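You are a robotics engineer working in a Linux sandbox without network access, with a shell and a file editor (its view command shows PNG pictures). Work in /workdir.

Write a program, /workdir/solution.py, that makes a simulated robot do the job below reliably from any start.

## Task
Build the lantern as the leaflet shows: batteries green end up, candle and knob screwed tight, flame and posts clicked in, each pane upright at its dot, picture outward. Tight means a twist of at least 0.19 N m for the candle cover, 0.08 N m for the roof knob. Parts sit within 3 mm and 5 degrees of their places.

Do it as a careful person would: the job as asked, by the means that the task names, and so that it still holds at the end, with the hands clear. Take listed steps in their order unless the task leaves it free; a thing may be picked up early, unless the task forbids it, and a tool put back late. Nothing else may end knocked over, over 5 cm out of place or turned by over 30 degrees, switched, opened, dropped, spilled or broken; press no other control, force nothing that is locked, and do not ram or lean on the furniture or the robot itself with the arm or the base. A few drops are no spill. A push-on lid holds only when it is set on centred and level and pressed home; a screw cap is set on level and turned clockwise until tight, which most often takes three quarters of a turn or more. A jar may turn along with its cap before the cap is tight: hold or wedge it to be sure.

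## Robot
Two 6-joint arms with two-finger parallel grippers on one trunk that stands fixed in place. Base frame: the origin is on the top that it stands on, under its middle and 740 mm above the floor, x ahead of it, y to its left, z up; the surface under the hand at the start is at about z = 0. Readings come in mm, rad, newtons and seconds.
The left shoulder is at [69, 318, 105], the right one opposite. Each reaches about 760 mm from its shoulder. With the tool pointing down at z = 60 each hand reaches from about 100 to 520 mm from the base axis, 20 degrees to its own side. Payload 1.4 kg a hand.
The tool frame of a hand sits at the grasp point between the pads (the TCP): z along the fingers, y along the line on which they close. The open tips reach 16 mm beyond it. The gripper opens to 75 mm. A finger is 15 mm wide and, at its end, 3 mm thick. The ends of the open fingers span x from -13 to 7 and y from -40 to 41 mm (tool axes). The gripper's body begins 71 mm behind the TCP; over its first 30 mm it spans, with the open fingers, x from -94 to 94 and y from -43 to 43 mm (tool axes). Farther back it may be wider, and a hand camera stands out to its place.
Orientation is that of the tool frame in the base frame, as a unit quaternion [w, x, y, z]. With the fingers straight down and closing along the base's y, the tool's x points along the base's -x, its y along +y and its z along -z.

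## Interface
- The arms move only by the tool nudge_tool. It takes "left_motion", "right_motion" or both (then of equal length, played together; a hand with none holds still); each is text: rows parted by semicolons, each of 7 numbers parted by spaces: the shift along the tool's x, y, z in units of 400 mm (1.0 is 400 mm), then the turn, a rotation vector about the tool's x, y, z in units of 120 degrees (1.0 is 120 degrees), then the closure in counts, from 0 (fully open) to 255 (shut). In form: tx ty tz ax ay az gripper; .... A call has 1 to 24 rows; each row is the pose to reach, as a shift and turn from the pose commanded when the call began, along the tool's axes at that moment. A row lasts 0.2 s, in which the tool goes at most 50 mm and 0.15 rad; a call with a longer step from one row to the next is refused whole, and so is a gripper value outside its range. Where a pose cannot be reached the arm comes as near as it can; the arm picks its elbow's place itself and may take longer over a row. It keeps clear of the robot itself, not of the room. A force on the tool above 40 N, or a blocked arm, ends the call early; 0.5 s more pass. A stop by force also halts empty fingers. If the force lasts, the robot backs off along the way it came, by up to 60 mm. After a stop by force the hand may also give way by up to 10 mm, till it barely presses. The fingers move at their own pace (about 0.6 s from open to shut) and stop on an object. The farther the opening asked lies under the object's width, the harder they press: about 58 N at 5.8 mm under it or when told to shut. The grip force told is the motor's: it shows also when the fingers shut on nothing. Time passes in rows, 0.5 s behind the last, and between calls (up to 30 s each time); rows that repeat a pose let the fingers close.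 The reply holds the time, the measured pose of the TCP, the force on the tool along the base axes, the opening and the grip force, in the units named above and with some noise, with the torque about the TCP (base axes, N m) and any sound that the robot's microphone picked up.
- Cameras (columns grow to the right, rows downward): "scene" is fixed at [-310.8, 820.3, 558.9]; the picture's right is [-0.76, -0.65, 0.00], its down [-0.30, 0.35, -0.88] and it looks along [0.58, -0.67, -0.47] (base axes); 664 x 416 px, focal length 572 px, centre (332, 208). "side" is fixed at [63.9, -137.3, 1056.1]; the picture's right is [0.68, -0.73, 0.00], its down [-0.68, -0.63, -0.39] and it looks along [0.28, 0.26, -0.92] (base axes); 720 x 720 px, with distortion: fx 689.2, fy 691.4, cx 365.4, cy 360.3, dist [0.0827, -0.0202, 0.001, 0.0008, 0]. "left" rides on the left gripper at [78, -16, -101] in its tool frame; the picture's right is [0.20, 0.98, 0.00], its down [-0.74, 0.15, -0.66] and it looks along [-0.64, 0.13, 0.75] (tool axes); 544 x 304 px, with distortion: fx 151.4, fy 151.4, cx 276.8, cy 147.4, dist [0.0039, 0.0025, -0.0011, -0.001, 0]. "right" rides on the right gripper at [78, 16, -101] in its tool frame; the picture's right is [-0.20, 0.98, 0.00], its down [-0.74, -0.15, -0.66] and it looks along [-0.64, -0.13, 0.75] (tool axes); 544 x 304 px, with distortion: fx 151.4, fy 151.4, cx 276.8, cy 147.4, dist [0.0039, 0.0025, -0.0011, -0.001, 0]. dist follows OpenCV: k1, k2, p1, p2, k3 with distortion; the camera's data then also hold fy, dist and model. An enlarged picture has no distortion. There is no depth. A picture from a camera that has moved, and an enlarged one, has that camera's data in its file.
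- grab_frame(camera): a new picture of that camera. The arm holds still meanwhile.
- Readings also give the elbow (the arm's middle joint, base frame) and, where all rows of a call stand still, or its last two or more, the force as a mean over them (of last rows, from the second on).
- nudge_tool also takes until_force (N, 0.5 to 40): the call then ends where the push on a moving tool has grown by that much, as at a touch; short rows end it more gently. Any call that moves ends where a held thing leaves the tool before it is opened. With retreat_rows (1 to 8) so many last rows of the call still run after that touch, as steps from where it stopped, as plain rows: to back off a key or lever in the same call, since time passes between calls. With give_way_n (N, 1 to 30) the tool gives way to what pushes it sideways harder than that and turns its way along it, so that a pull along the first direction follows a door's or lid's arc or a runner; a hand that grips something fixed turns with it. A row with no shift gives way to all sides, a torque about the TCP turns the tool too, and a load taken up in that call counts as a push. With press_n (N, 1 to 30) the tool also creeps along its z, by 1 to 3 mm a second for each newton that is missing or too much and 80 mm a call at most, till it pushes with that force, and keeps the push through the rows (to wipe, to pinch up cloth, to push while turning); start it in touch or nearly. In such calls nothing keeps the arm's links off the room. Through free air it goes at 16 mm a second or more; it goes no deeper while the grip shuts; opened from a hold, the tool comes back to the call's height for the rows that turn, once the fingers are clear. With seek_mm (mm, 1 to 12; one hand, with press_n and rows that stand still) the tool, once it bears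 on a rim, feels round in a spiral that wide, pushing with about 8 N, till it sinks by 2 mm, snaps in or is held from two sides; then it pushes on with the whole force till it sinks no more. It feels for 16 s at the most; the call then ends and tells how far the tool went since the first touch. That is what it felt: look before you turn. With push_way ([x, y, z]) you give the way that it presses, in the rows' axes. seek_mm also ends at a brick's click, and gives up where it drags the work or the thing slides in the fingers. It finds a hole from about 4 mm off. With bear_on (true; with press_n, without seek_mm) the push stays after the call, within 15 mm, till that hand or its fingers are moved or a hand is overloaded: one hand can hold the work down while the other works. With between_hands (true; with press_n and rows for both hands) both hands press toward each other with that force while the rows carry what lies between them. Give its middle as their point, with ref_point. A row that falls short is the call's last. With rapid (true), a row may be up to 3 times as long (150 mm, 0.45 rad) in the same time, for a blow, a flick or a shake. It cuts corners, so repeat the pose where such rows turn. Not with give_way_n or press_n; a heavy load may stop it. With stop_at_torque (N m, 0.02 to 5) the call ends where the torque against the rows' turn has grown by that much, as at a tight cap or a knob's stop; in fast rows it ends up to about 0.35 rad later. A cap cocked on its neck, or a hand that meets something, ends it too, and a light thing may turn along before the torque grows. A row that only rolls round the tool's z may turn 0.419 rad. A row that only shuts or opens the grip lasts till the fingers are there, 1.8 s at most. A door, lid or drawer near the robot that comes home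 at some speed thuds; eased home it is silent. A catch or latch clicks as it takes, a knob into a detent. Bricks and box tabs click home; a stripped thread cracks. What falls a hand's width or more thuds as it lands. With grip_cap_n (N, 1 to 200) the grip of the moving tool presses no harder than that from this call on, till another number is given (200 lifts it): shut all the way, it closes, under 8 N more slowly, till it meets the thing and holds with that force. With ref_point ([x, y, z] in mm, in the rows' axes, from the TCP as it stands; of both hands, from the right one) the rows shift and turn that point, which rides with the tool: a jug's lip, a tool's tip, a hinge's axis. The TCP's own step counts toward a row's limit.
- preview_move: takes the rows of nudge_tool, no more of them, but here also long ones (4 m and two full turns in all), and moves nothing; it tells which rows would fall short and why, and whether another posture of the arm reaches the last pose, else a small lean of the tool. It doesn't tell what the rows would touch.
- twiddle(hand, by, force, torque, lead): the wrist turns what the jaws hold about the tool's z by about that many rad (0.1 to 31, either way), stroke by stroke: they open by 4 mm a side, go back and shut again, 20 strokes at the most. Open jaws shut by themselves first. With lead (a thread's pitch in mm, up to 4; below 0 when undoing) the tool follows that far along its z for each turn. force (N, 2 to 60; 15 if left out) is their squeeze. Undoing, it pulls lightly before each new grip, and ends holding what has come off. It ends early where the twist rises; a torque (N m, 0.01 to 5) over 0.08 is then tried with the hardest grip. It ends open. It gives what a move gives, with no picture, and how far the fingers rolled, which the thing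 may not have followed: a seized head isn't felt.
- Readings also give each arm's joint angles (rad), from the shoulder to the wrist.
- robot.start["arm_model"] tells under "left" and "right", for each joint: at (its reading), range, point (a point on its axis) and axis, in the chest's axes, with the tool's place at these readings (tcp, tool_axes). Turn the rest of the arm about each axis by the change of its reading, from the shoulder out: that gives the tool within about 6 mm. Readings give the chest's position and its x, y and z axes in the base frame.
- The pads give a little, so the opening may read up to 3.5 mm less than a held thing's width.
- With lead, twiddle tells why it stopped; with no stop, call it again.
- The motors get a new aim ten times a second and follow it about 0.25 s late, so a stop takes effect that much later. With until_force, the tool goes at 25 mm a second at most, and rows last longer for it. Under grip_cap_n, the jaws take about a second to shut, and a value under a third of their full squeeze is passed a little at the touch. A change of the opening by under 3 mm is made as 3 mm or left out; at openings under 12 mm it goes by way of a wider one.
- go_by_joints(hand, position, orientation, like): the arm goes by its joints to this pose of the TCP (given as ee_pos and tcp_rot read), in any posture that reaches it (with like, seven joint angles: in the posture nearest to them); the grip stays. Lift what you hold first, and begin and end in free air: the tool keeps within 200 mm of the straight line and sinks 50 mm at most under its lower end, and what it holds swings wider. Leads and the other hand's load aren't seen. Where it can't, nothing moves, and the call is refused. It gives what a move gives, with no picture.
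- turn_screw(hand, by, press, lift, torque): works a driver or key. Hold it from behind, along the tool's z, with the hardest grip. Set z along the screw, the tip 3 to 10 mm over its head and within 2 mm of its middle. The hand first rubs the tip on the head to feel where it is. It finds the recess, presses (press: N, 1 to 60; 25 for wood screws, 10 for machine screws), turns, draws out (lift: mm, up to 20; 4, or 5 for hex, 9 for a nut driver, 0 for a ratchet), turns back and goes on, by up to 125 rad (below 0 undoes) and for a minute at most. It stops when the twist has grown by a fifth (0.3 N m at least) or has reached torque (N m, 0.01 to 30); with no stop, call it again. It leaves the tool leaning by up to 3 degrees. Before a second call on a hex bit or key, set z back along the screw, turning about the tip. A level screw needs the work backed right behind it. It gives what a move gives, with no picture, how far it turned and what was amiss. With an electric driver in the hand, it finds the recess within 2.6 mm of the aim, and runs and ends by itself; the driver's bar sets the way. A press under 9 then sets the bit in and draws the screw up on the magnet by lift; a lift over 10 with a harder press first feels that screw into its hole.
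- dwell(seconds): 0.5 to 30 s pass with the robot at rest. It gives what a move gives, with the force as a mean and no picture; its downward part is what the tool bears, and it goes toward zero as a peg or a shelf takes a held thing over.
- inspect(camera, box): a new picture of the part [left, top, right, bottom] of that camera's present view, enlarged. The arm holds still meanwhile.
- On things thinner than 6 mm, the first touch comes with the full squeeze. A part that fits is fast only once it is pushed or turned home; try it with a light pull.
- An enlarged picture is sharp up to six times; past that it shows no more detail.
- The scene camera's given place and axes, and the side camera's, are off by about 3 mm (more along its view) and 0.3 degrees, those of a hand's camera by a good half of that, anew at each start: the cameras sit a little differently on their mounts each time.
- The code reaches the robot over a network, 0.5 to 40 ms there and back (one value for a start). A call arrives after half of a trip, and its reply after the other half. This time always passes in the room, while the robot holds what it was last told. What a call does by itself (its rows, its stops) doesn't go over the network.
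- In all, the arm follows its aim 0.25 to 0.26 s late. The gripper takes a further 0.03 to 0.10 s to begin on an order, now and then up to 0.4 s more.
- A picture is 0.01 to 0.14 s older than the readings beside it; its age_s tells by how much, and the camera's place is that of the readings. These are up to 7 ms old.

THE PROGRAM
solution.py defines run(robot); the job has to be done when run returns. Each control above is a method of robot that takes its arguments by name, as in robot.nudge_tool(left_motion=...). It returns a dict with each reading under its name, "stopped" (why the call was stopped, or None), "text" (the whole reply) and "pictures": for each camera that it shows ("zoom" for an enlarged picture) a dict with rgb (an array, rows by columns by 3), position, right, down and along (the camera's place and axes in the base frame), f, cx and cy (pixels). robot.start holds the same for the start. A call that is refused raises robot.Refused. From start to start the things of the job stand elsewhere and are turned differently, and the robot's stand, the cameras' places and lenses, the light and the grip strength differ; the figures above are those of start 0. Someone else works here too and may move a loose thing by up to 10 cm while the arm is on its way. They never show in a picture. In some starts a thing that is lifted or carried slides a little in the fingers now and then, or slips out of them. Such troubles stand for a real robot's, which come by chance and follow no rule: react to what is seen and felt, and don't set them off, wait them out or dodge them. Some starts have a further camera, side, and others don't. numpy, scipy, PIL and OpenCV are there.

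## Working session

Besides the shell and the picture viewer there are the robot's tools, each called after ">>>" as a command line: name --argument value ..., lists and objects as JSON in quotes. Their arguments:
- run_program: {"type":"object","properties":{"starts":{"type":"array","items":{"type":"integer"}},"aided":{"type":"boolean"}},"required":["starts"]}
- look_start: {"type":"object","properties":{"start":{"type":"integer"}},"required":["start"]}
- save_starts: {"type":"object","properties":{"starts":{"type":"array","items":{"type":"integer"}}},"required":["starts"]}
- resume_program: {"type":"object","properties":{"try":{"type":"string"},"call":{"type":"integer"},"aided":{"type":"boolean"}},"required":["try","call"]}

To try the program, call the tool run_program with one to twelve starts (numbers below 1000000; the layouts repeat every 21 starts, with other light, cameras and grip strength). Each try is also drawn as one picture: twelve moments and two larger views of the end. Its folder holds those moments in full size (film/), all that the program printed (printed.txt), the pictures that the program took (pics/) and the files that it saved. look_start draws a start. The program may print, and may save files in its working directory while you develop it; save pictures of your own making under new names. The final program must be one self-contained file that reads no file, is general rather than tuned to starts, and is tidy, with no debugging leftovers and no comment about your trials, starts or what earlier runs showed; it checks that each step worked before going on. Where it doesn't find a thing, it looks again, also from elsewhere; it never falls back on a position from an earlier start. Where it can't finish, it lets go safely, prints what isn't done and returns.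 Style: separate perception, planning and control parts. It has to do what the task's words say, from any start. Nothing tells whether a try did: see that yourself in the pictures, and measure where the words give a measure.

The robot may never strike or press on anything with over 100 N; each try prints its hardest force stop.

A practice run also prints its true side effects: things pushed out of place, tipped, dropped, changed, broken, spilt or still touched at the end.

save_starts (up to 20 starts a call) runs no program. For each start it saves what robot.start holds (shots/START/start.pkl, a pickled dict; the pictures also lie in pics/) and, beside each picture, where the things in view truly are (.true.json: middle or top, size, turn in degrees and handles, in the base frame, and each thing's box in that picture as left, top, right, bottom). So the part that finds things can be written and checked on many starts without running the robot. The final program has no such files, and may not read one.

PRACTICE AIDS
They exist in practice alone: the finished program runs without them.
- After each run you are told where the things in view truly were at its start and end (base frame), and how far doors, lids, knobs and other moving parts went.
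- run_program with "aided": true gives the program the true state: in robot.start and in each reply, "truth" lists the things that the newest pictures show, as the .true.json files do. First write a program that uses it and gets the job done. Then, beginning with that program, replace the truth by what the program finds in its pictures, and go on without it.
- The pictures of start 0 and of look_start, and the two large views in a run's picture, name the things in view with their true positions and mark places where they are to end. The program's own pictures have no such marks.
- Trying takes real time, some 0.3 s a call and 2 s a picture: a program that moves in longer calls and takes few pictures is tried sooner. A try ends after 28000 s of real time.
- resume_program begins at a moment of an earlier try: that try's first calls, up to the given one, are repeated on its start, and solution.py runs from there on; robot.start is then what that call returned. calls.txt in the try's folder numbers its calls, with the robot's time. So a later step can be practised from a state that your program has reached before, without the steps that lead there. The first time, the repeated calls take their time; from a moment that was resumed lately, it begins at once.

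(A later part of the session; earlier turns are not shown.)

```bash
cd /workdir && cat src/h_find.py
```

```text
# ============================================================================
# Perception: finding things
# ============================================================================

def lying(kind, roll=0.0):
    """A kind on its side, with its middle over the origin."""
    T = turn_y(math.pi / 2) @ turn_z(roll) @ shift(0, 0, -kind.middle[2])
    return shift(0, 0, -apply(T, kind.points)[:, 2].min()) @ T


def on_table(kind, attitude):
    """A turned kind, raised or lowered so that it just touches the table."""
    return shift(0, 0, 0.3 - apply(attitude, kind.points)[:, 2].min()) @ attitude


def propped(kind, *leans):
    """A flat kind that leans on something: with an edge on the table or, at a slight lean, with a corner."""
    return [on_table(kind, turn_y(lean) @ turn_z(roll)) for lean in leans for roll in (0, math.pi / 4)[:1 + (lean < 0.5)]]


def on_axis(*heights):
    return np.outer(heights, UP)


def keep_out(edge, way, top, front):
    """The room for other people's things, from an edge along y on; beside an arm's foot it begins at this front."""
    far = box_corners((130, 720), (way * max(way * edge, 450), way * 1500), (0, top))
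    return Solid(np.vstack([far, box_corners((front, 720), (edge,), (0, top))]))


class Quarry:
    """How to look for a kind: how many there are, the material that some of its points show, the pitch
    of the search, how it may rest at first and after a fall, and the parts (kind, pose) that it holds."""

    def __init__(self, count, material, keys, pitch, rests=(shift(),), falls=(), load=(), lean=0.002, rise=0.15):
        self.count, self.material, self.keys, self.pitch = count, MATERIAL_INDEX[material], keys, pitch
        self.rests, self.falls, self.load, self.lean, self.rise = list(rests), list(falls), list(load), lean, rise


PANE_SLOTS = {"green": (60, -40), "blue": (-60, 40), "pink": (-60, -40), "yellow": (60, 40)}
QUARRIES = {
    BASE: Quarry(1, "brown", ring(55, BASE_TOP, count=8), 6),
    ROOF: Quarry(1, "slate", ring(38, 28, count=6), 6, falls=propped(ROOF, 0.2, 0.4, 0.65)),
    FRAME: Quarry(1, "brown", ring(55, 8, count=8), 6, [shift(z=18)], [shift()] + propped(FRAME, 0.17, 0.35, 0.55, 0.8, 1.05, 1.3)),
    COVER: Quarry(1, "wax", on_axis(31, 50), 5, falls=[lying(COVER)]),
    PANE_RACK: Quarry(1, "wood", ring(45, 14, count=8), 9, load=[(PANES[c], shift(x, y, 5)) for c, (x, y) in PANE_SLOTS.items()]),
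    POST_RACK: Quarry(1, "wood", ring(22, 19, count=6), 5, load=[(POST, shift(x, 0, 19)) for x in (-78, -26, 26, 78)]),
    BATTERY: Quarry(3, "lime", on_axis(44), 2.5, falls=[lying(BATTERY), shift(z=5)]),
    FLAME: Quarry(1, "orange", on_axis(17), 2.5, [lying(FLAME), shift(z=8)], lean=0.03, rise=3),
    KNOB: Quarry(1, "red", on_axis(18), 3, [shift(z=6), lying(KNOB)], rise=8),
    BAR: Quarry(0, "wood", ring(15, 17, count=4), 7),
    POST: Quarry(0, "brown", on_axis(25, 50, 75, 100), 3.5, [shift(z=19)], [lying(POST), shift(z=12)], lean=0.04),
}
LANDMARKS = (BASE, ROOF, FRAME, COVER, PANE_RACK, POST_RACK)
FLAT = (FRAME, ROOF)
LEDGES = (BASE, COVER, BAR, PANE_RACK, POST_RACK)
TABLE_RANGE = ((20, 550), (-660, 660))
TABLE_SPOTS = box_corners(range(60, 540, 30), range(-630, 631, 30), (10,))
LEAFLET_SPOTS = box_corners(range(470, 690, 6), range(-450, 450, 6), (0,))
LEAFLET_REST = turn_z(-math.pi / 2) @ turn_x(-0.425)


class Finder:
    """Searches undistorted pictures for things, enters them in the belief and keeps count of their sightings."""

    def __init__(self, belief, eyes):
        self.belief, self.eyes = belief, eyes
        self.paper, self.covered = np.zeros(len(LEAFLET_SPOTS)), np.zeros(len(TABLE_SPOTS))
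        self.settled = False

    # ---- what is known

    def loose(self, kind=None):
        """The things that stand on the table by themselves, the surest first."""
        things = [t for t in self.belief.things if t.parent is None and t.kind in QUARRIES and kind in (None, t.kind) and not t.lost]
        return sorted(things, key=lambda t: -self.merit(t))

    def merit(self, thing):
        return sum(np.clip(quality - 0.42, -0.15, 0.5) * min(count / 30, 1) for _, quality, count in thing.sightings)

    def sure(self, thing):
        """Whether a thing has shown well from different sides."""
        eyes = np.array([eye for eye, quality, _ in thing.sightings if quality > 0.56]).reshape(-1, 3)
        rays = unit(eyes - apply(self.belief.frame(thing), thing.kind.middle))
        return len(rays) > 1 and (rays @ rays.T).min() < 0.96 and self.merit(thing) > 0.55

    def missing(self):
        return [kind for kind, quarry in QUARRIES.items() if sum(self.sure(t) for t in self.loose(kind)) < quarry.count]

    def overlaps(self, thing, share=0.3):
        """Whether a better known thing takes up the same room."""
        points = apply(self.belief.frame(thing), 0.7 * thing.kind.points + 0.3 * thing.kind.middle)
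        for other in self.belief.things:
            root, alike = root_of(other), other.kind is thing.kind
            if root is thing or root.lost or root.parent is not None:
                continue
            if self.merit(root) >= self.merit(thing) if alike else root.kind in LANDMARKS and self.sure(root):
                local = apply(inverse(self.belief.frame(other)), points)
                depth = np.min([solid.distance(local) for solid in other.kind.shape.solids], axis=0)
                if (depth < (9 if alike else -1)).mean() > share:
                    return True
        return False

    # ---- sighting known things

    def fit(self, colours, things):
        """Fits things, with all that they carry. Gives the fit, its gain, and for each thing its quality and its count of edges."""
        parts = [t for t in self.belief.things if root_of(t) in things]
        fit, K = self.eyes.fit(colours.view, parts)
        counts = np.array([[count * (root_of(t) is thing) for t, count in zip(parts, fit.counts)] for thing in things])
        plausible = fit.x @ fit.x < 24 + 5 * len(parts)
        return fit, K, plausible * (counts @ fit.quality) / np.maximum(counts.sum(1), 14), counts.sum(1)

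    def note(self, colours, thing, quality, count):
        thing.sightings.append((self.eyes.eye(colours.view.camera)[:3, 3], quality, count))
        trace("sight", thing.kind.name, round(quality, 2), count, self.belief.frame(thing)[:3, 3])
        if quality >= 0.5:
            for part in self.belief.family(thing):
                colours.sighted.append(part)
                if quality > 0.6 and root_of(part).kind is not BASE or len(self.belief.family(thing)) == 1:
                    self.orient(colours, part)

    def sight(self, colours, thing, least):
        """Fits one thing to a picture and notes how well it showed. Tells whether that was this well."""
        fit, K, (quality,), (count,) = self.fit(colours, [thing])
        if count < 14 * len(fit.counts) or quality < least and not thing.sightings:
            return False
        if quality >= least:
            beyond_doubt = thing.kind in LANDMARKS and quality > 0.72 and count > 60 and fit.x @ fit.x < 12 + 4 * len(fit.counts)
            self.eyes.accept(fit, K, None if beyond_doubt else self.belief.family(thing))
        self.note(colours, thing, quality, count)
        return quality >= least

    def in_view(self, colours, thing):
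        parts = self.belief.family(thing)
        points = np.vstack([apply(self.belief.frame(t), t.kind.points[::3]) for t in parts])
        local = apply(inverse(self.eyes.eye(colours.view.camera)), points)
        return (colours.view.inside(colours.view.project(local)) & self.eyes.sees(colours.view.camera, points, parts)).mean() > 0.25

    def take_bearings(self, colours):
        """Corrects the camera's pose by the known landmarks that agree with each other; gives these."""
        things = [t for t in self.loose() if t.kind in LANDMARKS and self.merit(t) > 0.2 and self.in_view(colours, t)]
        while things:
            fit, K, quality, counts = self.fit(colours, things)
            trace("bearings", "", [t.kind.name for t in things], quality * 100, counts, round(float(fit.x @ fit.x), 1))
            if quality.min() > 0.52 and np.dot(quality - 0.45, counts) > 18:
                self.eyes.accept(fit, K)
                for sighting in zip(things, quality, counts):
                    self.note(colours, *sighting)
                break
            del things[quality.argmin()]
        return things

    def tones_at(self, colours, thing, points):
        """The tones at those of a thing's points that a picture shows."""
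        camera, points = colours.view.camera, apply(self.belief.frame(thing), points)
        pixels = colours.view.project(apply(inverse(self.eyes.eye(camera)), points[self.eyes.sees(camera, points, [thing])]))
        return sample(colours.tones, pixels[colours.view.inside(pixels)])

    def orient(self, colours, thing):
        """Turns a thing where its outline cannot tell.

        The base goes by its dots, the frame by its stand, a pane by its picture and a fallen cover by its mouth.
        """
        camera, kind, T = colours.view.camera, thing.kind, self.belief.frame(thing)
        back = inverse(self.eyes.eye(camera))
        _, face, end = unit(inverse(back @ T)[:3, 3] - kind.middle)
        if kind is BASE:
            dots = apply(T, [(x * DOT_REACH, y * DOT_REACH, BASE_TOP) for x, y in SIDES.values()])
            for k, colour in enumerate(SIDES):
                thing.votes += np.roll(np.nan_to_num(colours.at(MATERIAL_INDEX[colour], apply(back, dots))), -k)
        elif kind is FRAME:
            for k in (0, 1):
                ledges = apply(T @ turn_z(k * math.pi / 2), box_corners(range(-24, 25, 12), (-70, 70), (-14,)))
                thing.votes[k] += np.nansum(colours.at(MATERIAL_INDEX["wood"], apply(back, ledges[self.eyes.sees(camera, ledges)])))
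        elif kind in PANES.values():
            hues = self.tones_at(colours, thing, box_corners(range(-30, 31, 5), (math.copysign(1.5, face),), range(24, 90, 5)))[:, 1:]
            if abs(face) > 0.3 and len(hues) > 150:
                variety = np.mean(np.linalg.norm(hues - np.median(hues, axis=0), axis=1) > 0.3)
                trace("face", kind.name, round(face, 2), round(variety, 2))
                thing.votes[0 if (variety > 0.2) == (face < 0) else 2] += abs(face)
        elif kind is COVER and tilt_of(T) > 0.7:
            shades = self.tones_at(colours, thing, np.vstack([ring(r, kind.high[2] * (end > 0)) for r in (8, 15, 22)]))[:, 0]
            if abs(end) > 0.3 and len(shades) > 30:
                trace("mouth", kind.name, round(end, 2), round(shades.std(), 2))
                thing.votes[0 if (shades.std() > 0.08) == (end < 0) else 2] += abs(end)
        k = int(thing.votes.argmax())
        self.belief.turn(thing, about(kind.middle, turn_x(k * math.pi / 2)) if kind is COVER else turn_z(k * math.pi / 2))
        thing.votes = np.roll(thing.votes, -k)

    # ---- searching

    def explained(self, colours, kind, keys):
        """Which sets of key points show something of the same colour that has been sighted in this picture."""
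        back = inverse(self.eyes.eye(colours.view.camera))
        bodies = [(back @ self.belief.frame(t), t.kind.shape.solids, 2.0) for t in colours.sighted
                  if t in self.belief.things and QUARRIES[kind].material in t.kind.shape.samples[:, 18:]]
        return hidden(3 * apply(back, keys.reshape(-1, 3)), bodies).reshape(keys.shape[:2]).mean(1) > 0.6

    def candidates(self, colours, kind, load, grounds):
        """The likeliest poses of a kind with its load, the best first. A ground is an outline (x and y ranges) and a way to rest there."""
        quarry, eye = QUARRIES[kind], self.eyes.eye(colours.view.camera)
        found = []
        for outline, rest in grounds:
            spots = box_corners(*(np.arange(low, high, quarry.pitch) for low, high in outline), (0,))
            level, keys = abs(rest[2, 2]) > 0.999, apply(rest, quarry.keys)
            count = 1 if level else int(2 * np.abs(keys[:, 0]).max() / quarry.pitch) + 1
            ways = np.array([apply(turn_z(k * 2 * math.pi / count), keys) for k in range(count)])
            like = np.array([colours.at(quarry.material, apply(inverse(eye), spots[:, None] + way)) for way in ways])
            like = np.nan_to_num(like, nan=0.1).mean(2)
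            likely = np.argsort(-like.max(0))[:min(3000, (like.max(0) > 0.12).sum())]
            likely = likely[~self.explained(colours, kind, spots[likely, None] + ways[like.argmax(0)[likely]])]
            if len(likely):
                folds = 1 if not level or any(k in PANES.values() for k, _ in load) else 4 if kind is BASE else kind.folds or np.inf
                parts = [(k, rest @ T) for k, T in [(kind, shift())] + load]
                scores, yaws = hunches(colours, eye, parts, spots[likely], quarry.pitch, 2 * math.pi / folds)
                found += [(score, standing(*spot, yaw) @ rest) for score, spot, yaw in zip(scores, spots[likely], yaws) if score > 0.3]
        best = []
        for score, T in sorted(found, key=lambda pair: -pair[0]):
            if all(norm(T[:3, 3] - other[:3, 3]) > max(4 * quarry.pitch, 0.4 * kind.radius) for other in best):
                best.append(T)
                trace("hunch", kind.name, round(score, 2), T[:3, 3])
                if len(best) > quarry.count + 1:
                    break
        return best

    def try_at(self, colours, thing, T):
        """Puts a thing where a camera seems to show it, as unsure as that camera's pose is. Tells whether it fits there."""
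        belief, quarry, middle = self.belief, QUARRIES[thing.kind], apply(T, thing.kind.middle)
        camera = belief.cameras[colours.view.camera]
        if self.explained(colours, thing.kind, apply(T, quarry.keys)[None])[0]:
            return False
        rise, lean = (5, 0.08) if self.settled and thing.kind in FLAT else (quarry.rise, quarry.lean)
        belief.put(thing, T, spreads(300, rise, lean, 1), axes=shift(*middle))
        ray = along(middle - belief.frame(camera)[:3, 3], middle)
        belief.pin(thing, camera, ray, vec(0.7 * quarry.pitch, 0.7 * quarry.pitch, *[np.inf] * 4))
        reach = np.linalg.norm((apply(T, thing.kind.points) - middle)[:, :2], axis=1).max()
        belief.pin(thing, camera, shift(*middle), vec(*[np.inf] * 5, min(quarry.pitch / reach, 0.25)))
        return not self.overlaps(thing) and self.sight(colours, thing, 0.58)

    def discover(self, colours, kind):
        """Enters the things of a kind that a picture shows."""
        belief, quarry = self.belief, QUARRIES[kind]
        for T in self.candidates(colours, kind, quarry.load, [(TABLE_RANGE, rest) for rest in quarry.rests]):
            thing = belief.add(kind, T, spreads())
            for part, local in quarry.load:
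                lean = vec(0.6, 0.6, 0.3, 0.02, 0.02, 0.02) if part is POST else vec(0.6, 0.6, 0.3, 0.05, 0.003, 0.008)
                belief.add(part, T @ local, lean, thing, T @ local).votes[0] = 0.7
            if not self.try_at(colours, thing, T):
                belief.drop(thing)

    def tops(self, thing):
        """Where a lost thing may rest: on the table, a slim one also on a ledge, a flat one on the posts. Gives heights and outlines."""
        yield 0.0, [(low - 80, high + 80) for low, high in TABLE_RANGE]
        for other in self.belief.things:
            if other.kind in LEDGES and root_of(other).parent is None and not root_of(other).lost:
                corners = apply(self.belief.frame(other), other.kind.shape.solids[0].corners)
                outline = list(zip(corners.min(0), corners.max(0)))[:2]
                if thing.kind.radius < 15:
                    yield corners[:, 2].max() + 1, outline
                elif thing.kind in FLAT and other.kind is BASE:
                    yield POST_TOP + 3, outline

    def relocate(self, colours, thing, reach):
        """Searches a picture for a lost thing, this far round its last place."""
        belief, quarry, last = self.belief, QUARRIES[thing.kind], self.belief.frame(thing)
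        load, grounds = [(t.kind, inverse(last) @ belief.frame(t)) for t in belief.family(thing)[1:]], []
        for height, extent in self.tops(thing):
            outline = [(max(c - reach, low), min(c + reach, high)) for c, (low, high) in zip(last[:2, 3], extent)]
            if all(low < high for low, high in outline):
                grounds += [(outline, shift(z=height) @ rest) for rest in quarry.rests + quarry.falls]
        for T in self.candidates(colours, thing.kind, load, grounds):
            for k in range(4 if thing.kind is BASE else 1):
                before = belief.snapshot()
                thing.sightings, thing.votes = [], np.zeros(4)
                if self.try_at(colours, thing, T @ turn_z(k * math.pi / 2)):
                    thing.lost = False
                    return
                belief.restore(before)

    def take_grey(self, view):
        """Learns the colour that the table top has for a camera."""
        points = box_corners(range(60, 540, 10), range(-400, 500, 10), (0,))
        pixels = view.project(apply(inverse(self.eyes.eye(view.camera)), points[self.eyes.sees(view.camera, points)]))
        lens = self.eyes.lenses[view.camera]
        lens.table = np.vstack([lens.table, sample(view.rgb, pixels[view.inside(pixels)])])
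        if len(lens.table) > 30:
            view.grey = lens.grey = np.log(np.median(lens.table, axis=0) + 8)

    def scan(self, view, reach=0.0):
        """Takes in one picture: sights what is known, gives up what does not show, and searches for what is wanted."""
        if not self.settled:
            self.take_grey(view)
        colours, eye = Colours(view), self.eyes.eye(view.camera)
        done = self.take_bearings(colours)
        for group in (LANDMARKS, [kind for kind in QUARRIES if kind not in LANDMARKS]):
            for thing in self.loose():
                if thing.kind in group and thing not in done and self.in_view(colours, thing):
                    unreal = not self.sight(colours, thing, 0.5) and self.merit(thing) < 0.08
                    if self.settled:
                        thing.lost = unreal and thing.kind is not BAR
                    elif unreal or self.overlaps(thing):
                        self.belief.drop(thing)
            for kind in group:
                if not self.settled and (kind in self.missing() or kind is BAR):
                    self.discover(colours, kind)
        for thing in self.belief.things:
            if thing.lost and reach:
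                self.relocate(colours, thing, reach)
        if not self.settled:
            self.paper += hunches(colours, eye, [(LEAFLET, LEAFLET_REST)], LEAFLET_SPOTS, 14, 0)[0]
        sharpness = np.minimum(450 / np.linalg.norm(TABLE_SPOTS - eye[:3, 3], axis=1), 1) ** 2
        self.covered += self.eyes.sees(view.camera, TABLE_SPOTS) * sharpness

    def rest(self, thing):
        """Takes in what a thing that has been found rests on."""
        belief, kind, T = self.belief, thing.kind, self.belief.frame(thing)
        middle, toppled = apply(T, kind.middle), tilt_of(T) > 0.7
        if kind is FRAME and not self.settled:
            belief.add(STAND, flattened(T), spreads(1, 0.1, 0.002, 0.01))
        elif kind in FLAT:
            lean = 0.002 if tilt_of(T) < 0.06 else 0.03
            if self.settled and apply(T, kind.points)[:, 2].min() < 4:
                belief.put(thing, on_table(kind, T if lean > 0.01 else flattened(T)), spreads(2.5, 70 * lean, lean, 0.02))
        elif toppled and not self.on_bar(thing):
            place = standing(*middle[:2], 0, math.atan2(T[1, 2], T[0, 2])) @ lying(kind)
            belief.put(thing, place, spreads(2, 0.4, 0.04, 0.06), axes=shift(*middle))
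        elif kind is KNOB and not toppled and T[2, 3] < BASE_TOP - 2:
            belief.put(thing, standing(*T[:2, 3], BAR.high[2] * self.on_bar(thing)), spreads(2.5, 0.6, 0.004, 0.01))

    def on_bar(self, thing):
        """Tells by its place and its height whether a thing rests on a bar; if not, bars are moved off its place."""
        belief, T = self.belief, self.belief.frame(thing)
        middle, low = apply(T, thing.kind.middle), apply(T, thing.kind.points)[:, 2].min()
        offsets = {bar: apply(inverse(belief.frame(bar)), middle)[:2] for bar in self.loose(BAR)}
        over = any((np.abs(offset) < BAR.high[:2]).all() for offset in offsets.values())
        doubt = belief.doubt(thing, None, middle)[2] + 1.5
        if (3 if over else -3) + (low ** 2 - (low - BAR.high[2]) ** 2) / (2 * doubt ** 2) > 0:
            return True
        for bar, offset in offsets.items():
            depth = BAR.high[:2] + thing.kind.radius + 1 - np.abs(offset)
            if depth.min() > 0:
                bar.local = bar.local @ shift(*-np.sign(offset) * depth * (depth == depth.min()))
        return False

    def settle(self):
        """Ends the survey: keeps the best of each kind, and sets up the obstacles round the kit."""
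        belief = self.belief
        for kind, quarry in QUARRIES.items():
            for k, thing in enumerate(self.loose(kind)):
                if self.merit(thing) < 0.3 or self.overlaps(thing, 0.04) if kind is BAR else k >= quarry.count:
                    belief.drop(thing)
        for thing in self.loose():
            self.rest(thing)
        ys = np.concatenate([apply(belief.frame(t), t.kind.corners)[:, 1] for t in self.loose() if t.kind is not BAR])
        low, high = ys.min(), ys.max()
        among = (LEAFLET_SPOTS[:, 1] > low) & (LEAFLET_SPOTS[:, 1] < high)
        sheet = apply(shift(*LEAFLET_SPOTS[np.argmax(self.paper * among)]) @ LEAFLET_REST, LEAFLET.corners * (1.04, 1, 1.02))
        belief.fixtures = FIXTURES + [Solid(np.vstack([sheet - (10, 0, 0), sheet * (0, 1, 1) + (720, 0, 0)]))]
        for edge, way in ((low, -1), (high, 1)):
            belief.fixtures += [keep_out(edge + 45 * way, way, 45, 130), keep_out(edge + 140 * way, way, 230, 250)]
        self.settled = True
```

```bash
cd /workdir && cat src/c_parts.py && cat src/l_scout.py && cat src/m_job.py
```

```text
# ============================================================================
# Models: the kit
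# ============================================================================

BASE_TOP, HOLDER_TOP, CELL_FLOOR, POST_TOP = 24.0, 38.0, 24.0, 134.0
POST_PITCH, CELL_PITCH, DOT_REACH = 48.0, 16.6, 61.0
SIDES = {"green": (0, -1), "blue": (1, 0), "pink": (0, 1), "yellow": (-1, 0)}
CORNERS = ((1, -1), (1, 1), (-1, 1), (-1, -1))


def base_shape():
    s = Shape().body(square(68.5, 0), square(68.5, BASE_TOP - 1.5)).body(ring(25.6, 20), ring(25.6, HOLDER_TOP - 1.2))
    s.oblong((69.75, 69.75), [(-9, 0.3), (0, 0.3), (0, 23.9), (-9, 23.9)], ["brown"] * 3, count=(14, 14), inset=9)
    for colour, (x, y) in SIDES.items():
        s.lathe([(9, 24.3), (5, 24.3), (0, 24.3)], ["brown", colour], (x * DOT_REACH, y * DOT_REACH), 14)
    for x, y in CORNERS:
        s.oblong((5, 5), [(3, BASE_TOP), (1, BASE_TOP), (0.5, BASE_TOP - 1), (0.5, 10)], ["brown", "brown", "hollow"],
                 (x * POST_PITCH, y * POST_PITCH), (3, 3), 0.5)
    s.lathe([(30, BASE_TOP), (25.65, BASE_TOP), (25.65, HOLDER_TOP), (20, HOLDER_TOP)], ["brown", "black", "black"],
            count=36, flanks=[1])
    for x in (-1, 0, 1):
        s.lathe([(9, HOLDER_TOP), (7.45, HOLDER_TOP), (7.45, 25)], ["black", "hollow"], (x * CELL_PITCH, 0), 12)
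    return s


def battery_shape(r=7.0, re=6.9, z0=0.3, zg=36.2, z1=49.5):
    s = Shape().body(ring(6.7, 0.5), ring(6.7, 49.3))
    return s.lathe([(0, z0), (re, z0), (r, 2), (r, zg), (r, 48), (re, z1), (0, z1)],
                   ["black", "black", "black", "lime", "lime", "lime"], count=18, skip=(2, 4), flanks=(2, 3))


def cover_shape(r=29.0, z0=0.0, z1=62.0):
    s = Shape().body(ring(28.8, 0.3, count=24), ring(28.8, 61.3, count=24))
    s.lathe([(20, z0), (r, z0), (r, z1), (20, z1)], ["wax", "wax", "wax top"], count=40, flanks=[1])
    return s.lathe([(9, z1), (3.0, z1 - 0.7), (3.0, 55)], ["wax top", "wax"], count=12)


def flame_shape(rp=2.7, z0=0.0, r0=1.9, rs=3.8, zs=6.8, r1=6.2, z1=9.6, r2=6.35, z2=17.5, r3=3.8, z3=25.9, r4=0.3, z4=34.0):
    s = Shape().body(ring(3.6, 7.3), ring(6, 10), ring(6.1, 17.8), ring(0.2, 33)).body(ring(2.5, 0.3), ring(2.5, 7))
    profile = [(0, z0), (r0, z0), (rp, 1.2), (rp, zs), (rs, zs), (r1, z1), (r2, z2), (r3, z3), (r4, z4)]
    return s.lathe(profile, ["wax"] * 3 + ["orange"] * 5, count=14, flanks=(2, 4, 5, 6, 7))


def post_shape(h=8.0, top=110.0, peg=12.0, hp=5.0, rt=3.5, zt=115.0, rc=2.3, zc=116.9):
    s = Shape().body(square(7.8, 0.2), square(7.8, top - 0.3)).body(square(hp - 0.3, -peg + 0.5), square(hp - 0.3, 0))
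    s.body(ring(3, top - 1, count=8), ring(3, zt, count=8))
    s.uprights((h, h), (0, top), "brown", count=16).uprights((hp, hp), (-peg + 1.5, 0), "brown", count=4)
    for x, y in CORNERS:
        s.oblong((2, 2), [(-1, top - 5), (0, top - 5), (0, top), (-1, top)], ["brown"] * 3, ((h - 2) * x, (h - 2) * y), (2, 2), skip=(1,))
    s.oblong((h, h), [(-2, 0), (0, 0), (0, 5)], ["brown"] * 2, count=(2, 2), inset=-2.5)
    s.oblong((hp - 0.6, hp - 0.6), [(-2, -peg), (0, -peg), (0.6, -peg + 1.5)], ["brown"] * 2, count=(3, 3))
    return s.lathe([(rt, top), (rt, zt), (rc, zc), (0, zc)], ["brown"] * 3, count=10, flanks=(0, 1))


def sheet_shape(material, w=43.1, t=1.45, top=109.0):
    s = Shape().body(box_corners((0.3 - w, w - 0.3), (0.15 - t, t - 0.15), (0.2, top - 0.2)))
    s.oblong((w, t), [(-1, 0), (0, 0), (0, top), (-1, top)], [material] * 3, count=(20, 1))
    return s.uprights((w, t), (0, top), material, count=20)


def frame_shape(h=60.75, z0=0.0, z1=7.9, o=35.15, r=3.85, c=0.5):
    s = Shape()
    for k in range(4):
        s.body(apply(turn_z(k * math.pi / 2), box_corners((-60, 60), (36, 60), (1.2, 6.8))))
    s.oblong((h, h), [(-9, z0), (0, z0), (0, z1), (-9, z1)], ["brown"] * 3, count=(14, 14), inset=4)
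    s.oblong((o, o), [(9, z1), (0, z1 - c), (0, z0 + c), (9, z0)], ["brown"] * 3, count=(10, 10), inset=2)
    for x, y in CORNERS:
        s.lathe([(9, z1), (r, z1 - c), (r, z0 + c), (9, z0)], ["brown", "hollow", "brown"], (x * POST_PITCH, y * POST_PITCH), 10)
    return s


def roof_shape(h=65.7, z0=6.5, z1=10.4, ha=19.0, za=41.5, hb=16.65, hb2=16.65, zb=60.0, r=2.4, zs=69.7, hp=34.0):
    s = Shape().body(square(h - 0.5, z0 + 0.3), square(h - 0.5, z1 - 0.3), square(ha - 0.5, za - 0.5))
    s.body(box_corners((0.7 - hb, hb - 0.7), (0.7 - hb2, hb2 - 0.7), (za - 3, zb + 0.5))).body(square(hp - 0.5, 0.3), square(hp - 0.5, z0))
    s.body(ring(2.6, zb - 1, count=8), ring(2.6, zs - 0.5, count=8))
    s.oblong((h, h), [(-9, z0), (0, z0), (0, z1), (ha - h, za)], ["slate"] * 3, count=(14, 14), inset=3)
    s.oblong((hb, hb2), [(0, za), (0, zb), (-5, zb)], ["slate"] * 2, count=(5, 5), inset=2)
    s.uprights((hb - 0.4, hb2 - 0.4), (za, zb - 1), "slate", count=4)
    s.oblong((hp, hp), [(-9, 0), (0, 0), (0, z0)], ["slate"] * 2, count=(8, 8), inset=2)
    for x, y in CORNERS:
        s.line(vec(h * x, h * y, z1), vec(ha * x, ha * y, za), [(x * (za - z1), 0, h - ha), (0, y * (za - z1), h - ha)], ("slate",) * 2, 10)
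    return s.lathe([(9, zb), (r, zb), (r, zs - 0.4), (0, zs - 0.4)], ["slate", "brass", "brass"], count=12, flanks=[1])


def knob_shape(r=11.4, z0=0.0, z1=12.4, r2=9.1, z2=18.2, r3=5.8, z3=22.7, z4=22.9):
    s = Shape().body(ring(r - 0.5, 0.4), ring(r - 0.5, z1), ring(r2 - 0.5, z2), ring(r3 - 0.5, z3 - 0.4))
    profile = [(0, z0), (r, z0), (r, z1), (r2, z2), (r3, z3), (0.1, z4)]
    return s.lathe(profile, ["brass"] * 2 + ["red"] * 3, count=20, flanks=(1, 2, 3, 4))


def board_shape(hx, hy, top):
    s = Shape().body(box_corners((0.5 - hx, hx - 0.5), (0.5 - hy, hy - 0.5), (0, top - 0.5)))
    return s.oblong((hx, hy), [(-5, 0), (0, 0), (0, top), (-5, top)], ["wood"] * 3, count=(int(hx / 5) + 1, int(hy / 5) + 1), inset=3)


def stand_shape(hx=35.0, hy=76.0, z0=4.0, near=38.0, far=58.0):
    s = board_shape(hx, hy, z0)
    for side in (-1, 1):
        middle, half = (0, side * (near + far) / 2), (hx, (far - near) / 2)
        s.body(box_corners((0.5 - hx, hx - 0.5), (side * near, side * far), (0, 17.5))).uprights(half, (z0, 18), "wood", middle, 3)
    return s


BASE = Kind("base", base_shape())
BATTERY = Kind("battery", battery_shape(), 0, 14.0, [((0, 0, 44), 8)], (-30, -15, 0, 12, 22, 32, 42), [((0, 0, 43), 5.5)])
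COVER = Kind("candle cover", cover_shape(), 0, 58.0, [((0, 0, 48), 10)], (-15, 0, 10, 20, 30, 40), [((0, 0, 38), 10)])
FLAME = Kind("flame", flame_shape(), 0, 12.8, [((0, 0, 15), 6.2), ((0, 0, 18.5), 6.2)],
             (-110, -90, -70, -48, -42, -20, 0, 22, 40, 70, 76, 80, 90, 110))
POST = Kind("post", post_shape(), 4, 16.0, [((0, 0, 80), 10), ((0, 0, 98), 10)], low_holds=[((0, 0, 95), 6)])
PANE_HOLDS = [((x, 0, z), 11) for x in (-6, 6) for z in (68, 78, 88)]
PANES = {colour: Kind(name + " pane", sheet_shape(colour), 1, 3.0, PANE_HOLDS, (10, 16, 22, 28, 34, 41, 48))
         for colour, name in (("green", "giraffe"), ("blue", "fish"), ("pink", "flower"), ("yellow", "butterfly"))}
FRAME = Kind("top frame", frame_shape(), 4, 26.0, [((x, y, 5), 8) for x in (-8, 8) for y in (-48, 48)],
             low_holds=[((x, y, 4.5), 5.5) for x in (-8, 8) for y in (-48, 48)], low_tilts=(-12, 0, 12, 22))
ROOF = Kind("roof", roof_shape(), 4, 33.5, [((0, 0, 54), 8)])
KNOB = Kind("knob", knob_shape(), 0, 23.0, [((0, 0, 8.5), 6.5)], (-20, 0, 15, 22, 29, 36), [((0, 0, 7.5), 6.5)])
BAR = Kind("bar", board_shape(105, 22.5, 17), 2)
PANE_RACK = Kind("pane rack", board_shape(116, 60, 14), 2)
POST_RACK = Kind("post rack", board_shape(105, 30, 19), 2)
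STAND = Kind("stand", stand_shape(), 2)
LEAFLET = Kind("leaflet", sheet_shape("paper", 210, 1, 298))


# ============================================================================
# Control: taking the cameras round the table
# ============================================================================

class Scout:
    """Moves the hands' cameras until all things have been found."""

    def __init__(self, belief, eyes, arms):
        self.belief, self.eyes, self.arms = belief, eyes, arms
        self.finder = Finder(belief, eyes)
        self.fixed = [camera for camera in eyes.lenses if camera not in HANDS]
        self.visits = []

    def study_fingers(self, hand):
        points = apply(self.belief.frame(hand), box_corners((-20, 7), (-55, 55), (-30, 16)))
        self.eyes.study(self.eyes.close_up(hand, points, 5), self.belief.fingers[hand].values(), jolts=False)

    def survey(self):
        """Finds the whole kit."""
        belief, arms, finder = self.belief, self.arms, self.finder
        for hand in HANDS:
            arms.anchor(hand)
            arms.follow(hand, [belief.posture(hand) - vec(0, 0.5, 0, 0, 0, 0), REST], closure=0)
        for hand in HANDS:
            for k, posture in enumerate(SURVEY):
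                arms.go(hand, posture * vec(SIDE[hand], 1, 1, 1, SIDE[hand], SIDE[hand]), margin=36)
                finder.scan(self.eyes.panorama(hand))
                if k < 3:
                    self.study_fingers(hand)
            arms.go(hand, REST)
        for camera in self.fixed:
            finder.scan(self.eyes.panorama(camera))
        tried = []
        while finder.missing() and len(tried) < 24:
            doubtful = [t for kind in finder.missing() for t in finder.loose(kind) if not finder.sure(t) and tried.count(t) < 3]
            tried.append(doubtful[0] if doubtful else None)
            self.peek(apply(belief.frame(tried[-1]), tried[-1].kind.middle) if doubtful else self.least_seen())
        if finder.missing():
            raise Trouble("not found: " + ", ".join(kind.name for kind in finder.missing()))
        finder.settle()

    def least_seen(self, centre=None, reach=160.0):
        """The spot that the cameras have seen least of, near a centre or near any known thing."""
        centres = [self.belief.frame(t)[:3, 3] for t in self.finder.loose() if t.kind is not BAR] if centre is None else [centre]
        beyond = np.maximum(cdist(TABLE_SPOTS, centres or [np.zeros(3)]).min(1) - reach, 0)
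        best = np.argmin(self.finder.covered + beyond / 120)
        self.finder.covered += 0.5 * (np.linalg.norm(TABLE_SPOTS - TABLE_SPOTS[best], axis=1) < 70)
        return TABLE_SPOTS[best]

    def go_to_see(self, point, distance, steepness, ignore):
        """Brings a hand's camera to see a point from a side that has not been tried. Tells which hand, if any."""
        belief = self.belief
        earlier = unit(np.reshape([eye for spot, eye in self.visits if norm(spot - point) < 80], (-1, 3)) - point)

        def wish(offsets):
            lengths, ways = np.linalg.norm(offsets, axis=1), unit(offsets)
            again = np.maximum((ways @ earlier.T).max(1, initial=0) - 0.8, 0)
            return ((lengths - distance) / 90) ** 2 + (np.maximum(steepness - ways[:, 2], 0) / 0.15) ** 2 + 25 * again

        near = "left" if point[1] > 0 else "right"
        for hand in sorted(HANDS, key=lambda h: (belief.held(h) is not None, h != near)):
            way = way_to_see(self.eyes, hand, [point], wish, Room(belief, hand, other=REST), ignore=ignore, margin=40)
            if way is not None:
                self.arms.go(OTHER[hand], REST)
                self.arms.go(hand, way[-1], margin=36, known=way)
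                self.visits.append((point, self.eyes.eye(hand)[:3, 3]))
                return hand
        return None

    def peek(self, point, reach=0.0):
        """Scans the table round a point."""
        belief = self.belief
        ignore = [t for t in belief.things if root_of(t).lost or norm(apply(belief.frame(t), t.kind.middle) - point) < 30]
        hand = self.go_to_see(point, 280, 0.72, ignore)
        if hand:
            self.finder.scan(self.eyes.panorama(hand), reach)

    def behold(self, thing):
        """Tells whether a thing shows on its parent, from one of several sides."""
        self.visits = []
        for _ in range(3):
            T = self.belief.frame(thing)
            hand = self.go_to_see(apply(T, thing.kind.middle + 0.3 * thing.kind.high * UP), 200, 0.4, [thing])
            if hand and self.eyes.look([hand], [thing, thing.parent], apply(T, thing.kind.points), 30).get(thing, 0) >= 0.5:
                return True
        return False

    def recover(self, thing):
        """Finds again a thing on the table that has been moved or has fallen."""
        belief, finder = self.belief, self.finder
        last = belief.frame(thing)[:3, 3] * (1, 1, 0) + 10 * UP
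        if thing.kind not in QUARRIES:
            raise Trouble(f"the {thing.kind.name} has fallen and cannot be taken up")
        thing.sightings, finder.covered[:], self.visits = [], 0, []
        belief.jolt(thing)
        for attempt in range(16):
            reach = 135 if attempt < 2 else 260 if attempt < 6 else 900
            if not thing.lost:
                self.peek(apply(belief.frame(thing), thing.kind.middle), reach)
            elif attempt in (2, 6):
                for hand in HANDS:
                    self.arms.go(hand, REST)
                for camera in self.fixed:
                    finder.scan(self.eyes.panorama(camera), reach)
            else:
                self.peek(self.least_seen(last, reach / 2) if attempt else last, reach)
            if not thing.lost and finder.sure(thing):
                return finder.rest(thing)
        thing.lost = True
        raise Trouble(f"the {thing.kind.name} is not to be found")


# ============================================================================
# The job
# ============================================================================

def leaflet_steps(base):
    """The seats in the order of the leaflet's steps. A seat is made up once the earlier ones are filled."""
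    for name, x in (("middle", 0), ("second", -1), ("third", 1)):
        yield Seat(BATTERY, base, shift(x * CELL_PITCH, 0, CELL_FLOOR), (14,), 0.6, [base], name=f"{name} battery")
    cover = Seat(COVER, base, shift(0, 0, BASE_TOP), (51, 14), 1.0, [base], twist=0.38, pitch=3.0)
    yield cover
    yield Seat(FLAME, cover.occupant, shift(0, 0, 55), (7,), 0.5, [cover.occupant, base], clicks=True)
    marks = [base]
    for k, (x, y) in enumerate(CORNERS):
        post = Seat(POST, base, shift(x * POST_PITCH, y * POST_PITCH, BASE_TOP), (12,), 0.9, [base], clicks=True, name=f"post {k + 1}")
        yield post
        marks.append(post.occupant)
    for k, colour in enumerate(SIDES):
        yield Seat(PANES[colour], base, turn_z(k * math.pi / 2) @ shift(0, -POST_PITCH, BASE_TOP), (110,), 1.5, marks)
    frame = Seat(FRAME, base, shift(0, 0, POST_TOP), (7,), 1.1, marks)
    yield frame
    roof = Seat(ROOF, frame.occupant, shift(0, 0, 1.5), (6.5,), 1.4, [frame.occupant] + marks)
    yield roof
    yield Seat(KNOB, roof.occupant, shift(0, 0, 62.2), (7.5,), 0.6, [roof.occupant], twist=0.2, pitch=0.95)


class Job:
    """Works through the leaflet, one checked step after the other."""

    def __init__(self, robot):
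        self.belief = Belief(robot.start)
        self.eyes, self.arms = Eyes(robot, self.belief), Arms(robot, self.belief)
        self.worker, self.scout = Worker(self.belief, self.eyes, self.arms), Scout(self.belief, self.eyes, self.arms)
        self.base, self.area, self.doing = None, None, "finding the parts"

    def build(self):
        self.prepare()
        for seat in leaflet_steps(self.base):
            self.doing = seat.name
            self.complete(seat)

    def prepare(self):
        self.scout.survey()
        finder = self.scout.finder
        self.base = finder.loose(BASE)[0]
        spots = np.array([self.belief.frame(t)[:3, 3] * (1, 1, 0) for t in self.belief.things if t.kind is not BAR])
        self.area = Solid(np.vstack([spots - 9 * UP, spots + 9 * UP]))
        trace("found", [(t.kind.name, self.belief.frame(t)[:3, 3].round().tolist(), round(finder.merit(t), 1)) for t in finder.loose()])

    def in_hand(self):
        return self.belief.held("left") or self.belief.held("right")

    def complete(self, seat):
        """Keeps at one step until its part sits right."""
        troubles, self.belief.wariness = [], 0.0
        for _ in range(24):
            try:
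                if troubles and not troubles[-1].mended:
                    self.mend(troubles[-1], seat)
                if self.worker.filled(seat):
                    trace("DONE", self.doing, self.worker.offset(seat.occupant, seat))
                    seat.occupant.fixed = True
                    return self.belief.put(seat.occupant, seat.place(self.belief), spreads(0.25, 0.25, 0.004, 0.004), seat.parent)
                self.advance(seat)
            except (Trouble, self.arms.robot.Refused) as trouble:
                trace("TROUBLE", self.doing, repr(trouble))
                troubles.append(trouble if isinstance(trouble, Trouble) else Trouble(trouble))
                if len(troubles) > 11:
                    raise
                print(f"Another go at the {seat.name}: {trouble}.")
        raise Trouble(f"the {seat.name} does not come to sit right")

    def supply(self, kind):
        """The parts of a kind that are still to be built in."""
        things = [t for t in self.belief.things if t.kind is kind and root_of(t) is not self.base]
        if not things:
            raise Trouble(f"no {kind.name} is left")
        if all(root_of(t).lost for t in things):
            raise Lost(root_of(things[0]))
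        return [t for t in things if not root_of(t).lost]

    def resting_place(self, thing, spare=20.0):
        """Where a held part can be left as it hangs: cost and the tool's pose there."""
        return plan_rest(self.belief, thing, pose(self.belief.frame(thing)[:3, :3]), [], self.area, spare)

    def options(self, seat):
        """The moves that lead toward filling an empty seat: cost, skill and its arguments."""
        belief, worker, kind, held = self.belief, self.worker, seat.kind, self.in_hand()
        if held:
            thing, cost, options = held, np.inf, [(turn_costs(belief, held, seat).min() + RISKY, worker.insert, (held, seat))]
            if kind is not FLAME and np.isfinite(seat_costs(belief, held.parent, held, seat, worker.grip[None])[0]):
                effort, tool = plan_rest(belief, held, shift(), [worker.grip], self.area)
                options.append((effort, worker.straighten, (held, tool)))
            if kind is not POST and kind not in PANES.values():
                effort, tool = self.resting_place(held)
                options.append((effort + 4, worker.set_down, (held, tool)))
        else:
            (cost, hand, grip), thing = min(((plan_transfer(belief, t, seat), t) for t in self.supply(kind)), key=lambda plan: plan[0][0])
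            cost += crowding(belief, self.base)
            options = [(cost, worker.pick, (thing, hand, grip))]
        parts = belief.family(self.base)
        handles = [t for t in parts if t.kind is POST] or [t for t in parts if t.kind is COVER]
        if cost > 2.5 and handles and kind not in (FRAME, ROOF, KNOB):
            effort, goal = plan_lantern(belief, self.base, thing, seat, self.area)
            options.append((effort, worker.slide, (self.base, handles, goal)))
        if cost > 4 and thing.parent is None and kind not in PANES.values():
            effort, *stopover = plan_stopover(belief, thing, seat, self.area)
            options.append((effort + 2, worker.shift_over, (thing, *stopover)))
        options = [option for option in options if np.isfinite(option[0])]
        if not options:
            raise Stranded(thing)
        return options

    def advance(self, seat):
        """Makes the next move toward filling a seat."""
        worker, held = self.worker, self.in_hand()
        if held and not np.isfinite(turn_costs(self.belief, held, seat)).any():
            worker.find_in_hand(held)
        if held and seat.moves[-2:] != [worker.insert] * 2 and np.isfinite(turn_costs(self.belief, held, seat)).any():
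            seat.moves.append(worker.insert)
            return worker.insert(held, seat)
        if seat.occupant:
            thing, seat.fast = seat.occupant, False
            cost, hand, grip = plan_regrip(self.belief, thing, seat)
            trace("again", seat.name, cost, worker.offset(thing, seat))
            if not np.isfinite(cost):
                raise Trouble(f"no grip on the {seat.name}")
            if worker.entered(seat):
                return worker.refit(thing, seat, hand, grip)
            worker.pick(thing, hand, grip)
            seat.occupant = None
            return None
        options = sorted(self.options(seat), key=lambda option: option[0] + 3 * seat.moves.count(option[1]))
        trace("plan", seat.name, [(o[1].__name__, round(float(o[0]), 1)) for o in options], *[(o[2][1], round(180 - tilt_of(o[2][2]) / DEG)) for o in options[:1] if o[1] in (worker.pick, worker.shift_over)])
        _, skill, arguments = options[0]
        seat.moves.append(skill)
        return skill(*arguments)

    def mend(self, trouble, seat):
        """Gets the hands clear after a trouble, and finds again what was lost in it."""
        belief, worker, thing = self.belief, self.worker, getattr(trouble, "thing", None)
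        if isinstance(trouble, Dropped) and thing.parent in HANDS:
            aside, height = worker.offset(thing, seat)
            if aside < 5 and height < seat.mouths[0] + 22:
                worker.leave_in(thing, seat, 0)
            elif thing.kind in PANES.values():
                rack, slot = thing.home
                belief.put(thing, belief.frame(rack) @ slot, spreads(2, 2, 0.05, 0.02), rack)
            else:
                self.give_up(thing, seat)
        for hand in HANDS:
            worker.withdraw(hand)
        if thing and root_of(thing).parent in HANDS:
            worker.find_in_hand(thing)
        elif thing:
            self.scout.recover(root_of(thing))
            if thing.parent is not None and not self.scout.behold(thing) and not self.has_sunk(thing, seat):
                self.give_up(thing, seat)
                self.scout.recover(thing)
        trouble.mended = True

    def has_sunk(self, thing, seat):
        """Looks whether a part that was believed to stand high in its seat is at the bottom of it."""
        if thing is not seat.occupant or self.worker.offset(thing, seat)[1] < 3:
            return False
        self.worker.leave_in(thing, seat, 0)
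        return self.scout.behold(thing)

    def give_up(self, thing, seat):
        """Takes in that a thing has fallen somewhere."""
        self.belief.put(thing, flattened(self.belief.frame(thing)), spreads(30, 0.2, 0.01, 1))
        thing.lost = True
        if seat.occupant is thing:
            seat.occupant, seat.fast = None, False

    def unload(self, hand):
        """Lays what a hand holds on a free spot of the table, a tight one if need be."""
        for spare in (20, 0, -15):
            if thing := self.belief.held(hand):
                cost, tool = self.resting_place(thing, spare)
                if np.isfinite(cost):
                    self.worker.set_down(thing, tool)

    def leave(self):
        """Puts down whatever is held and takes both hands clear."""
        for hand in HANDS:
            for move in (self.worker.withdraw, self.unload, lambda h: self.arms.go(h, REST)):
                with contextlib.suppress(Trouble, self.arms.robot.Refused):
                    move(hand)


def run(robot):
    job = Job(robot)
    try:
        job.build()
    except (Trouble, robot.Refused, ValueError, LookupError) as trouble:
        print(f"Not done: {job.doing} and the steps after it ({trouble}).")
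    else:
        print("The lantern is built.")
    job.leave()
```

```bash
cd /workdir && ls runs/068_start301 && grep -n -i "knob\|TROUBLE" runs/068_start301/log.txt | tail -70 && tail -30 runs/068_start301/printed.txt
```

```text
calls.txt
cp
dbg
film
film.png
log.txt
pics
printed.txt
solution.py
1652:     TROUBLE knob Trouble('the knob is not to be found')
1654:=== CP 1642 t1321 real2708 cpu224 trouble
1655:     TROUBLE knob Lost('the knob is not where it was expected')
1657:=== CP 1642 t1321 real2709 cpu224 trouble
1664:     hunch knob 0.37 [337.02 211.16  10.9 ]
1665:     hunch knob 0.37 [312.07 214.85  34.49]
1666:     hunch knob 0.31 [339.14 193.45  10.9 ]
1672:     hunch knob 0.44 [311.12 150.89  10.9 ]
1673:     hunch knob 0.41 [320.35 165.04  34.5 ]
1674:     hunch knob 0.41 [279.14 201.61  10.9 ]
1682:     hunch knob 0.65 [325.29  57.33  10.9 ]
1683:     hunch knob 0.4 [324.96  44.78  10.9 ]
1684:     hunch knob 0.33 [311.58  14.01   6.  ]
1685:     sight knob 0.6 42 [323.96  42.41  15.44]
1698:     sight knob 0.22 44 [323.97  42.42  15.43]
1699:     hunch knob 0.71 [328.52  46.56  10.9 ]
1700:     hunch knob 0.55 [314.12  51.31  29.32]
1707:     hunch knob 0.33 [324.42 257.42  34.49]
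1708:     hunch knob 0.33 [353.35 203.2   10.9 ]
1709:     hunch knob 0.32 [345.24 248.77  34.49]
1714:     hunch knob 0.32 [323.4   46.01  10.9 ]
1722:     hunch knob 0.69 [325.71  59.32  10.9 ]
1723:     hunch knob 0.47 [415.38 724.77  10.9 ]
1724:     hunch knob 0.41 [322.38  46.77  10.9 ]
1725:     sight knob 0.62 41 [323.91  44.38  14.67]
1738:     sight knob 0.41 46 [323.92  44.38  14.67]
1742:     sight knob 0.45 44 [323.92  44.38  14.67]
1746:     sight knob 0.31 37 [323.92  44.38  14.67]
1753:     sight knob 0.22 44 [323.92  44.38  14.67]
1754:     hunch knob 0.5 [324.55  46.14  10.9 ]
1755:     hunch knob 0.48 [295.27 183.04  34.49]
1756:     hunch knob 0.4 [596.45 343.14  10.9 ]
1757:     sight knob 0.79 15 [295.58 184.    35.19]
1786:     TROUBLE knob Trouble('the knob is not to be found')
1788:=== CP 1816 t1440 real2846 cpu236 trouble
1789:     TROUBLE knob Lost('the knob is not where it was expected')
1791:=== CP 1816 t1440 real2846 cpu236 trouble
1797:     hunch knob 0.31 [320.97 166.79  10.9 ]
1798:     hunch knob 0.3 [325.58 205.03   6.  ]
1804:     hunch knob 0.37 [299.92 231.02  34.48]
1805:     hunch knob 0.34 [327.21 222.25  10.9 ]
1806:     hunch knob 0.34 [330.53 217.54  34.48]
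1814:     hunch knob 0.66 [325.31  57.33  10.9 ]
1815:     hunch knob 0.4 [324.98  44.77  10.9 ]
1816:     hunch knob 0.35 [331.48  31.81  10.9 ]
1817:     sight knob 0.6 42 [324.22  44.29  14.74]
1829:     sight knob 0.42 45 [324.22  44.3   14.74]
1834:     sight knob 0.35 46 [324.22  44.3   14.74]
1838:     sight knob 0.33 44 [324.22  44.3   14.74]
1839:     hunch knob 0.4 [324.11  45.5   10.9 ]
1847:     hunch knob 0.72 [325.71  59.32  10.9 ]
1848:     hunch knob 0.48 [415.38 724.77  10.9 ]
1849:     hunch knob 0.41 [322.38  46.77  10.9 ]
1850:     sight knob 0.6 41 [324.08  45.22  14.31]
1861:     sight knob 0.38 42 [324.08  45.22  14.31]
1868:     sight knob 0.37 45 [324.09  45.2   14.31]
1875:     sight knob 0.24 33 [324.09  45.2   14.31]
1876:     hunch knob 0.62 [331.43  48.58  10.9 ]
1877:     hunch knob 0.43 [306.43  45.46  29.37]
1878:     hunch knob 0.39 [341.35  34.    10.9 ]
1884:     hunch knob 0.63 [328.43  51.58  10.9 ]
1885:     hunch knob 0.54 [241.57 724.42  10.9 ]
1886:     hunch knob 0.53 [311.97  35.83  29.37]
1887:     sight knob 0.59 40 [322.3   44.25  16.26]
1891:     sight knob 0.5 45 [322.3   44.25  16.26]
1898:     sight knob 0.45 45 [322.3   44.25  16.26]
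1905:     sight knob 0.5 38 [329.2   48.89   9.83]
1910:     sight knob 0.36 46 [329.2   48.89   9.83]
1913:     sight knob 0.32 46 [329.2   48.89   9.83]
1914:     TROUBLE knob Trouble('the knob is not to be found')
The candle cover stands still under a twist of 0.53 N m.
Another go at the top frame: the top frame has slipped out of the fingers.
Another go at the roof: the roof has slipped out of the fingers.
Another go at the knob: the knob has slipped out of the fingers.
Another go at the knob: the knob is not to be found.
Another go at the knob: the knob is not where it was expected.
Another go at the knob: the knob is not to be found.
Another go at the knob: the knob is not where it was expected.
Another go at the knob: the knob is not to be found.
Another go at the knob: the knob is not where it was expected.
Another go at the knob: the knob is not to be found.
Another go at the knob: the knob is not where it was expected.
Another go at the knob: the knob is not to be found.
Another go at the knob: the knob is not where it was expected.
Not done: knob and the steps after it (the knob is not to be found).
```

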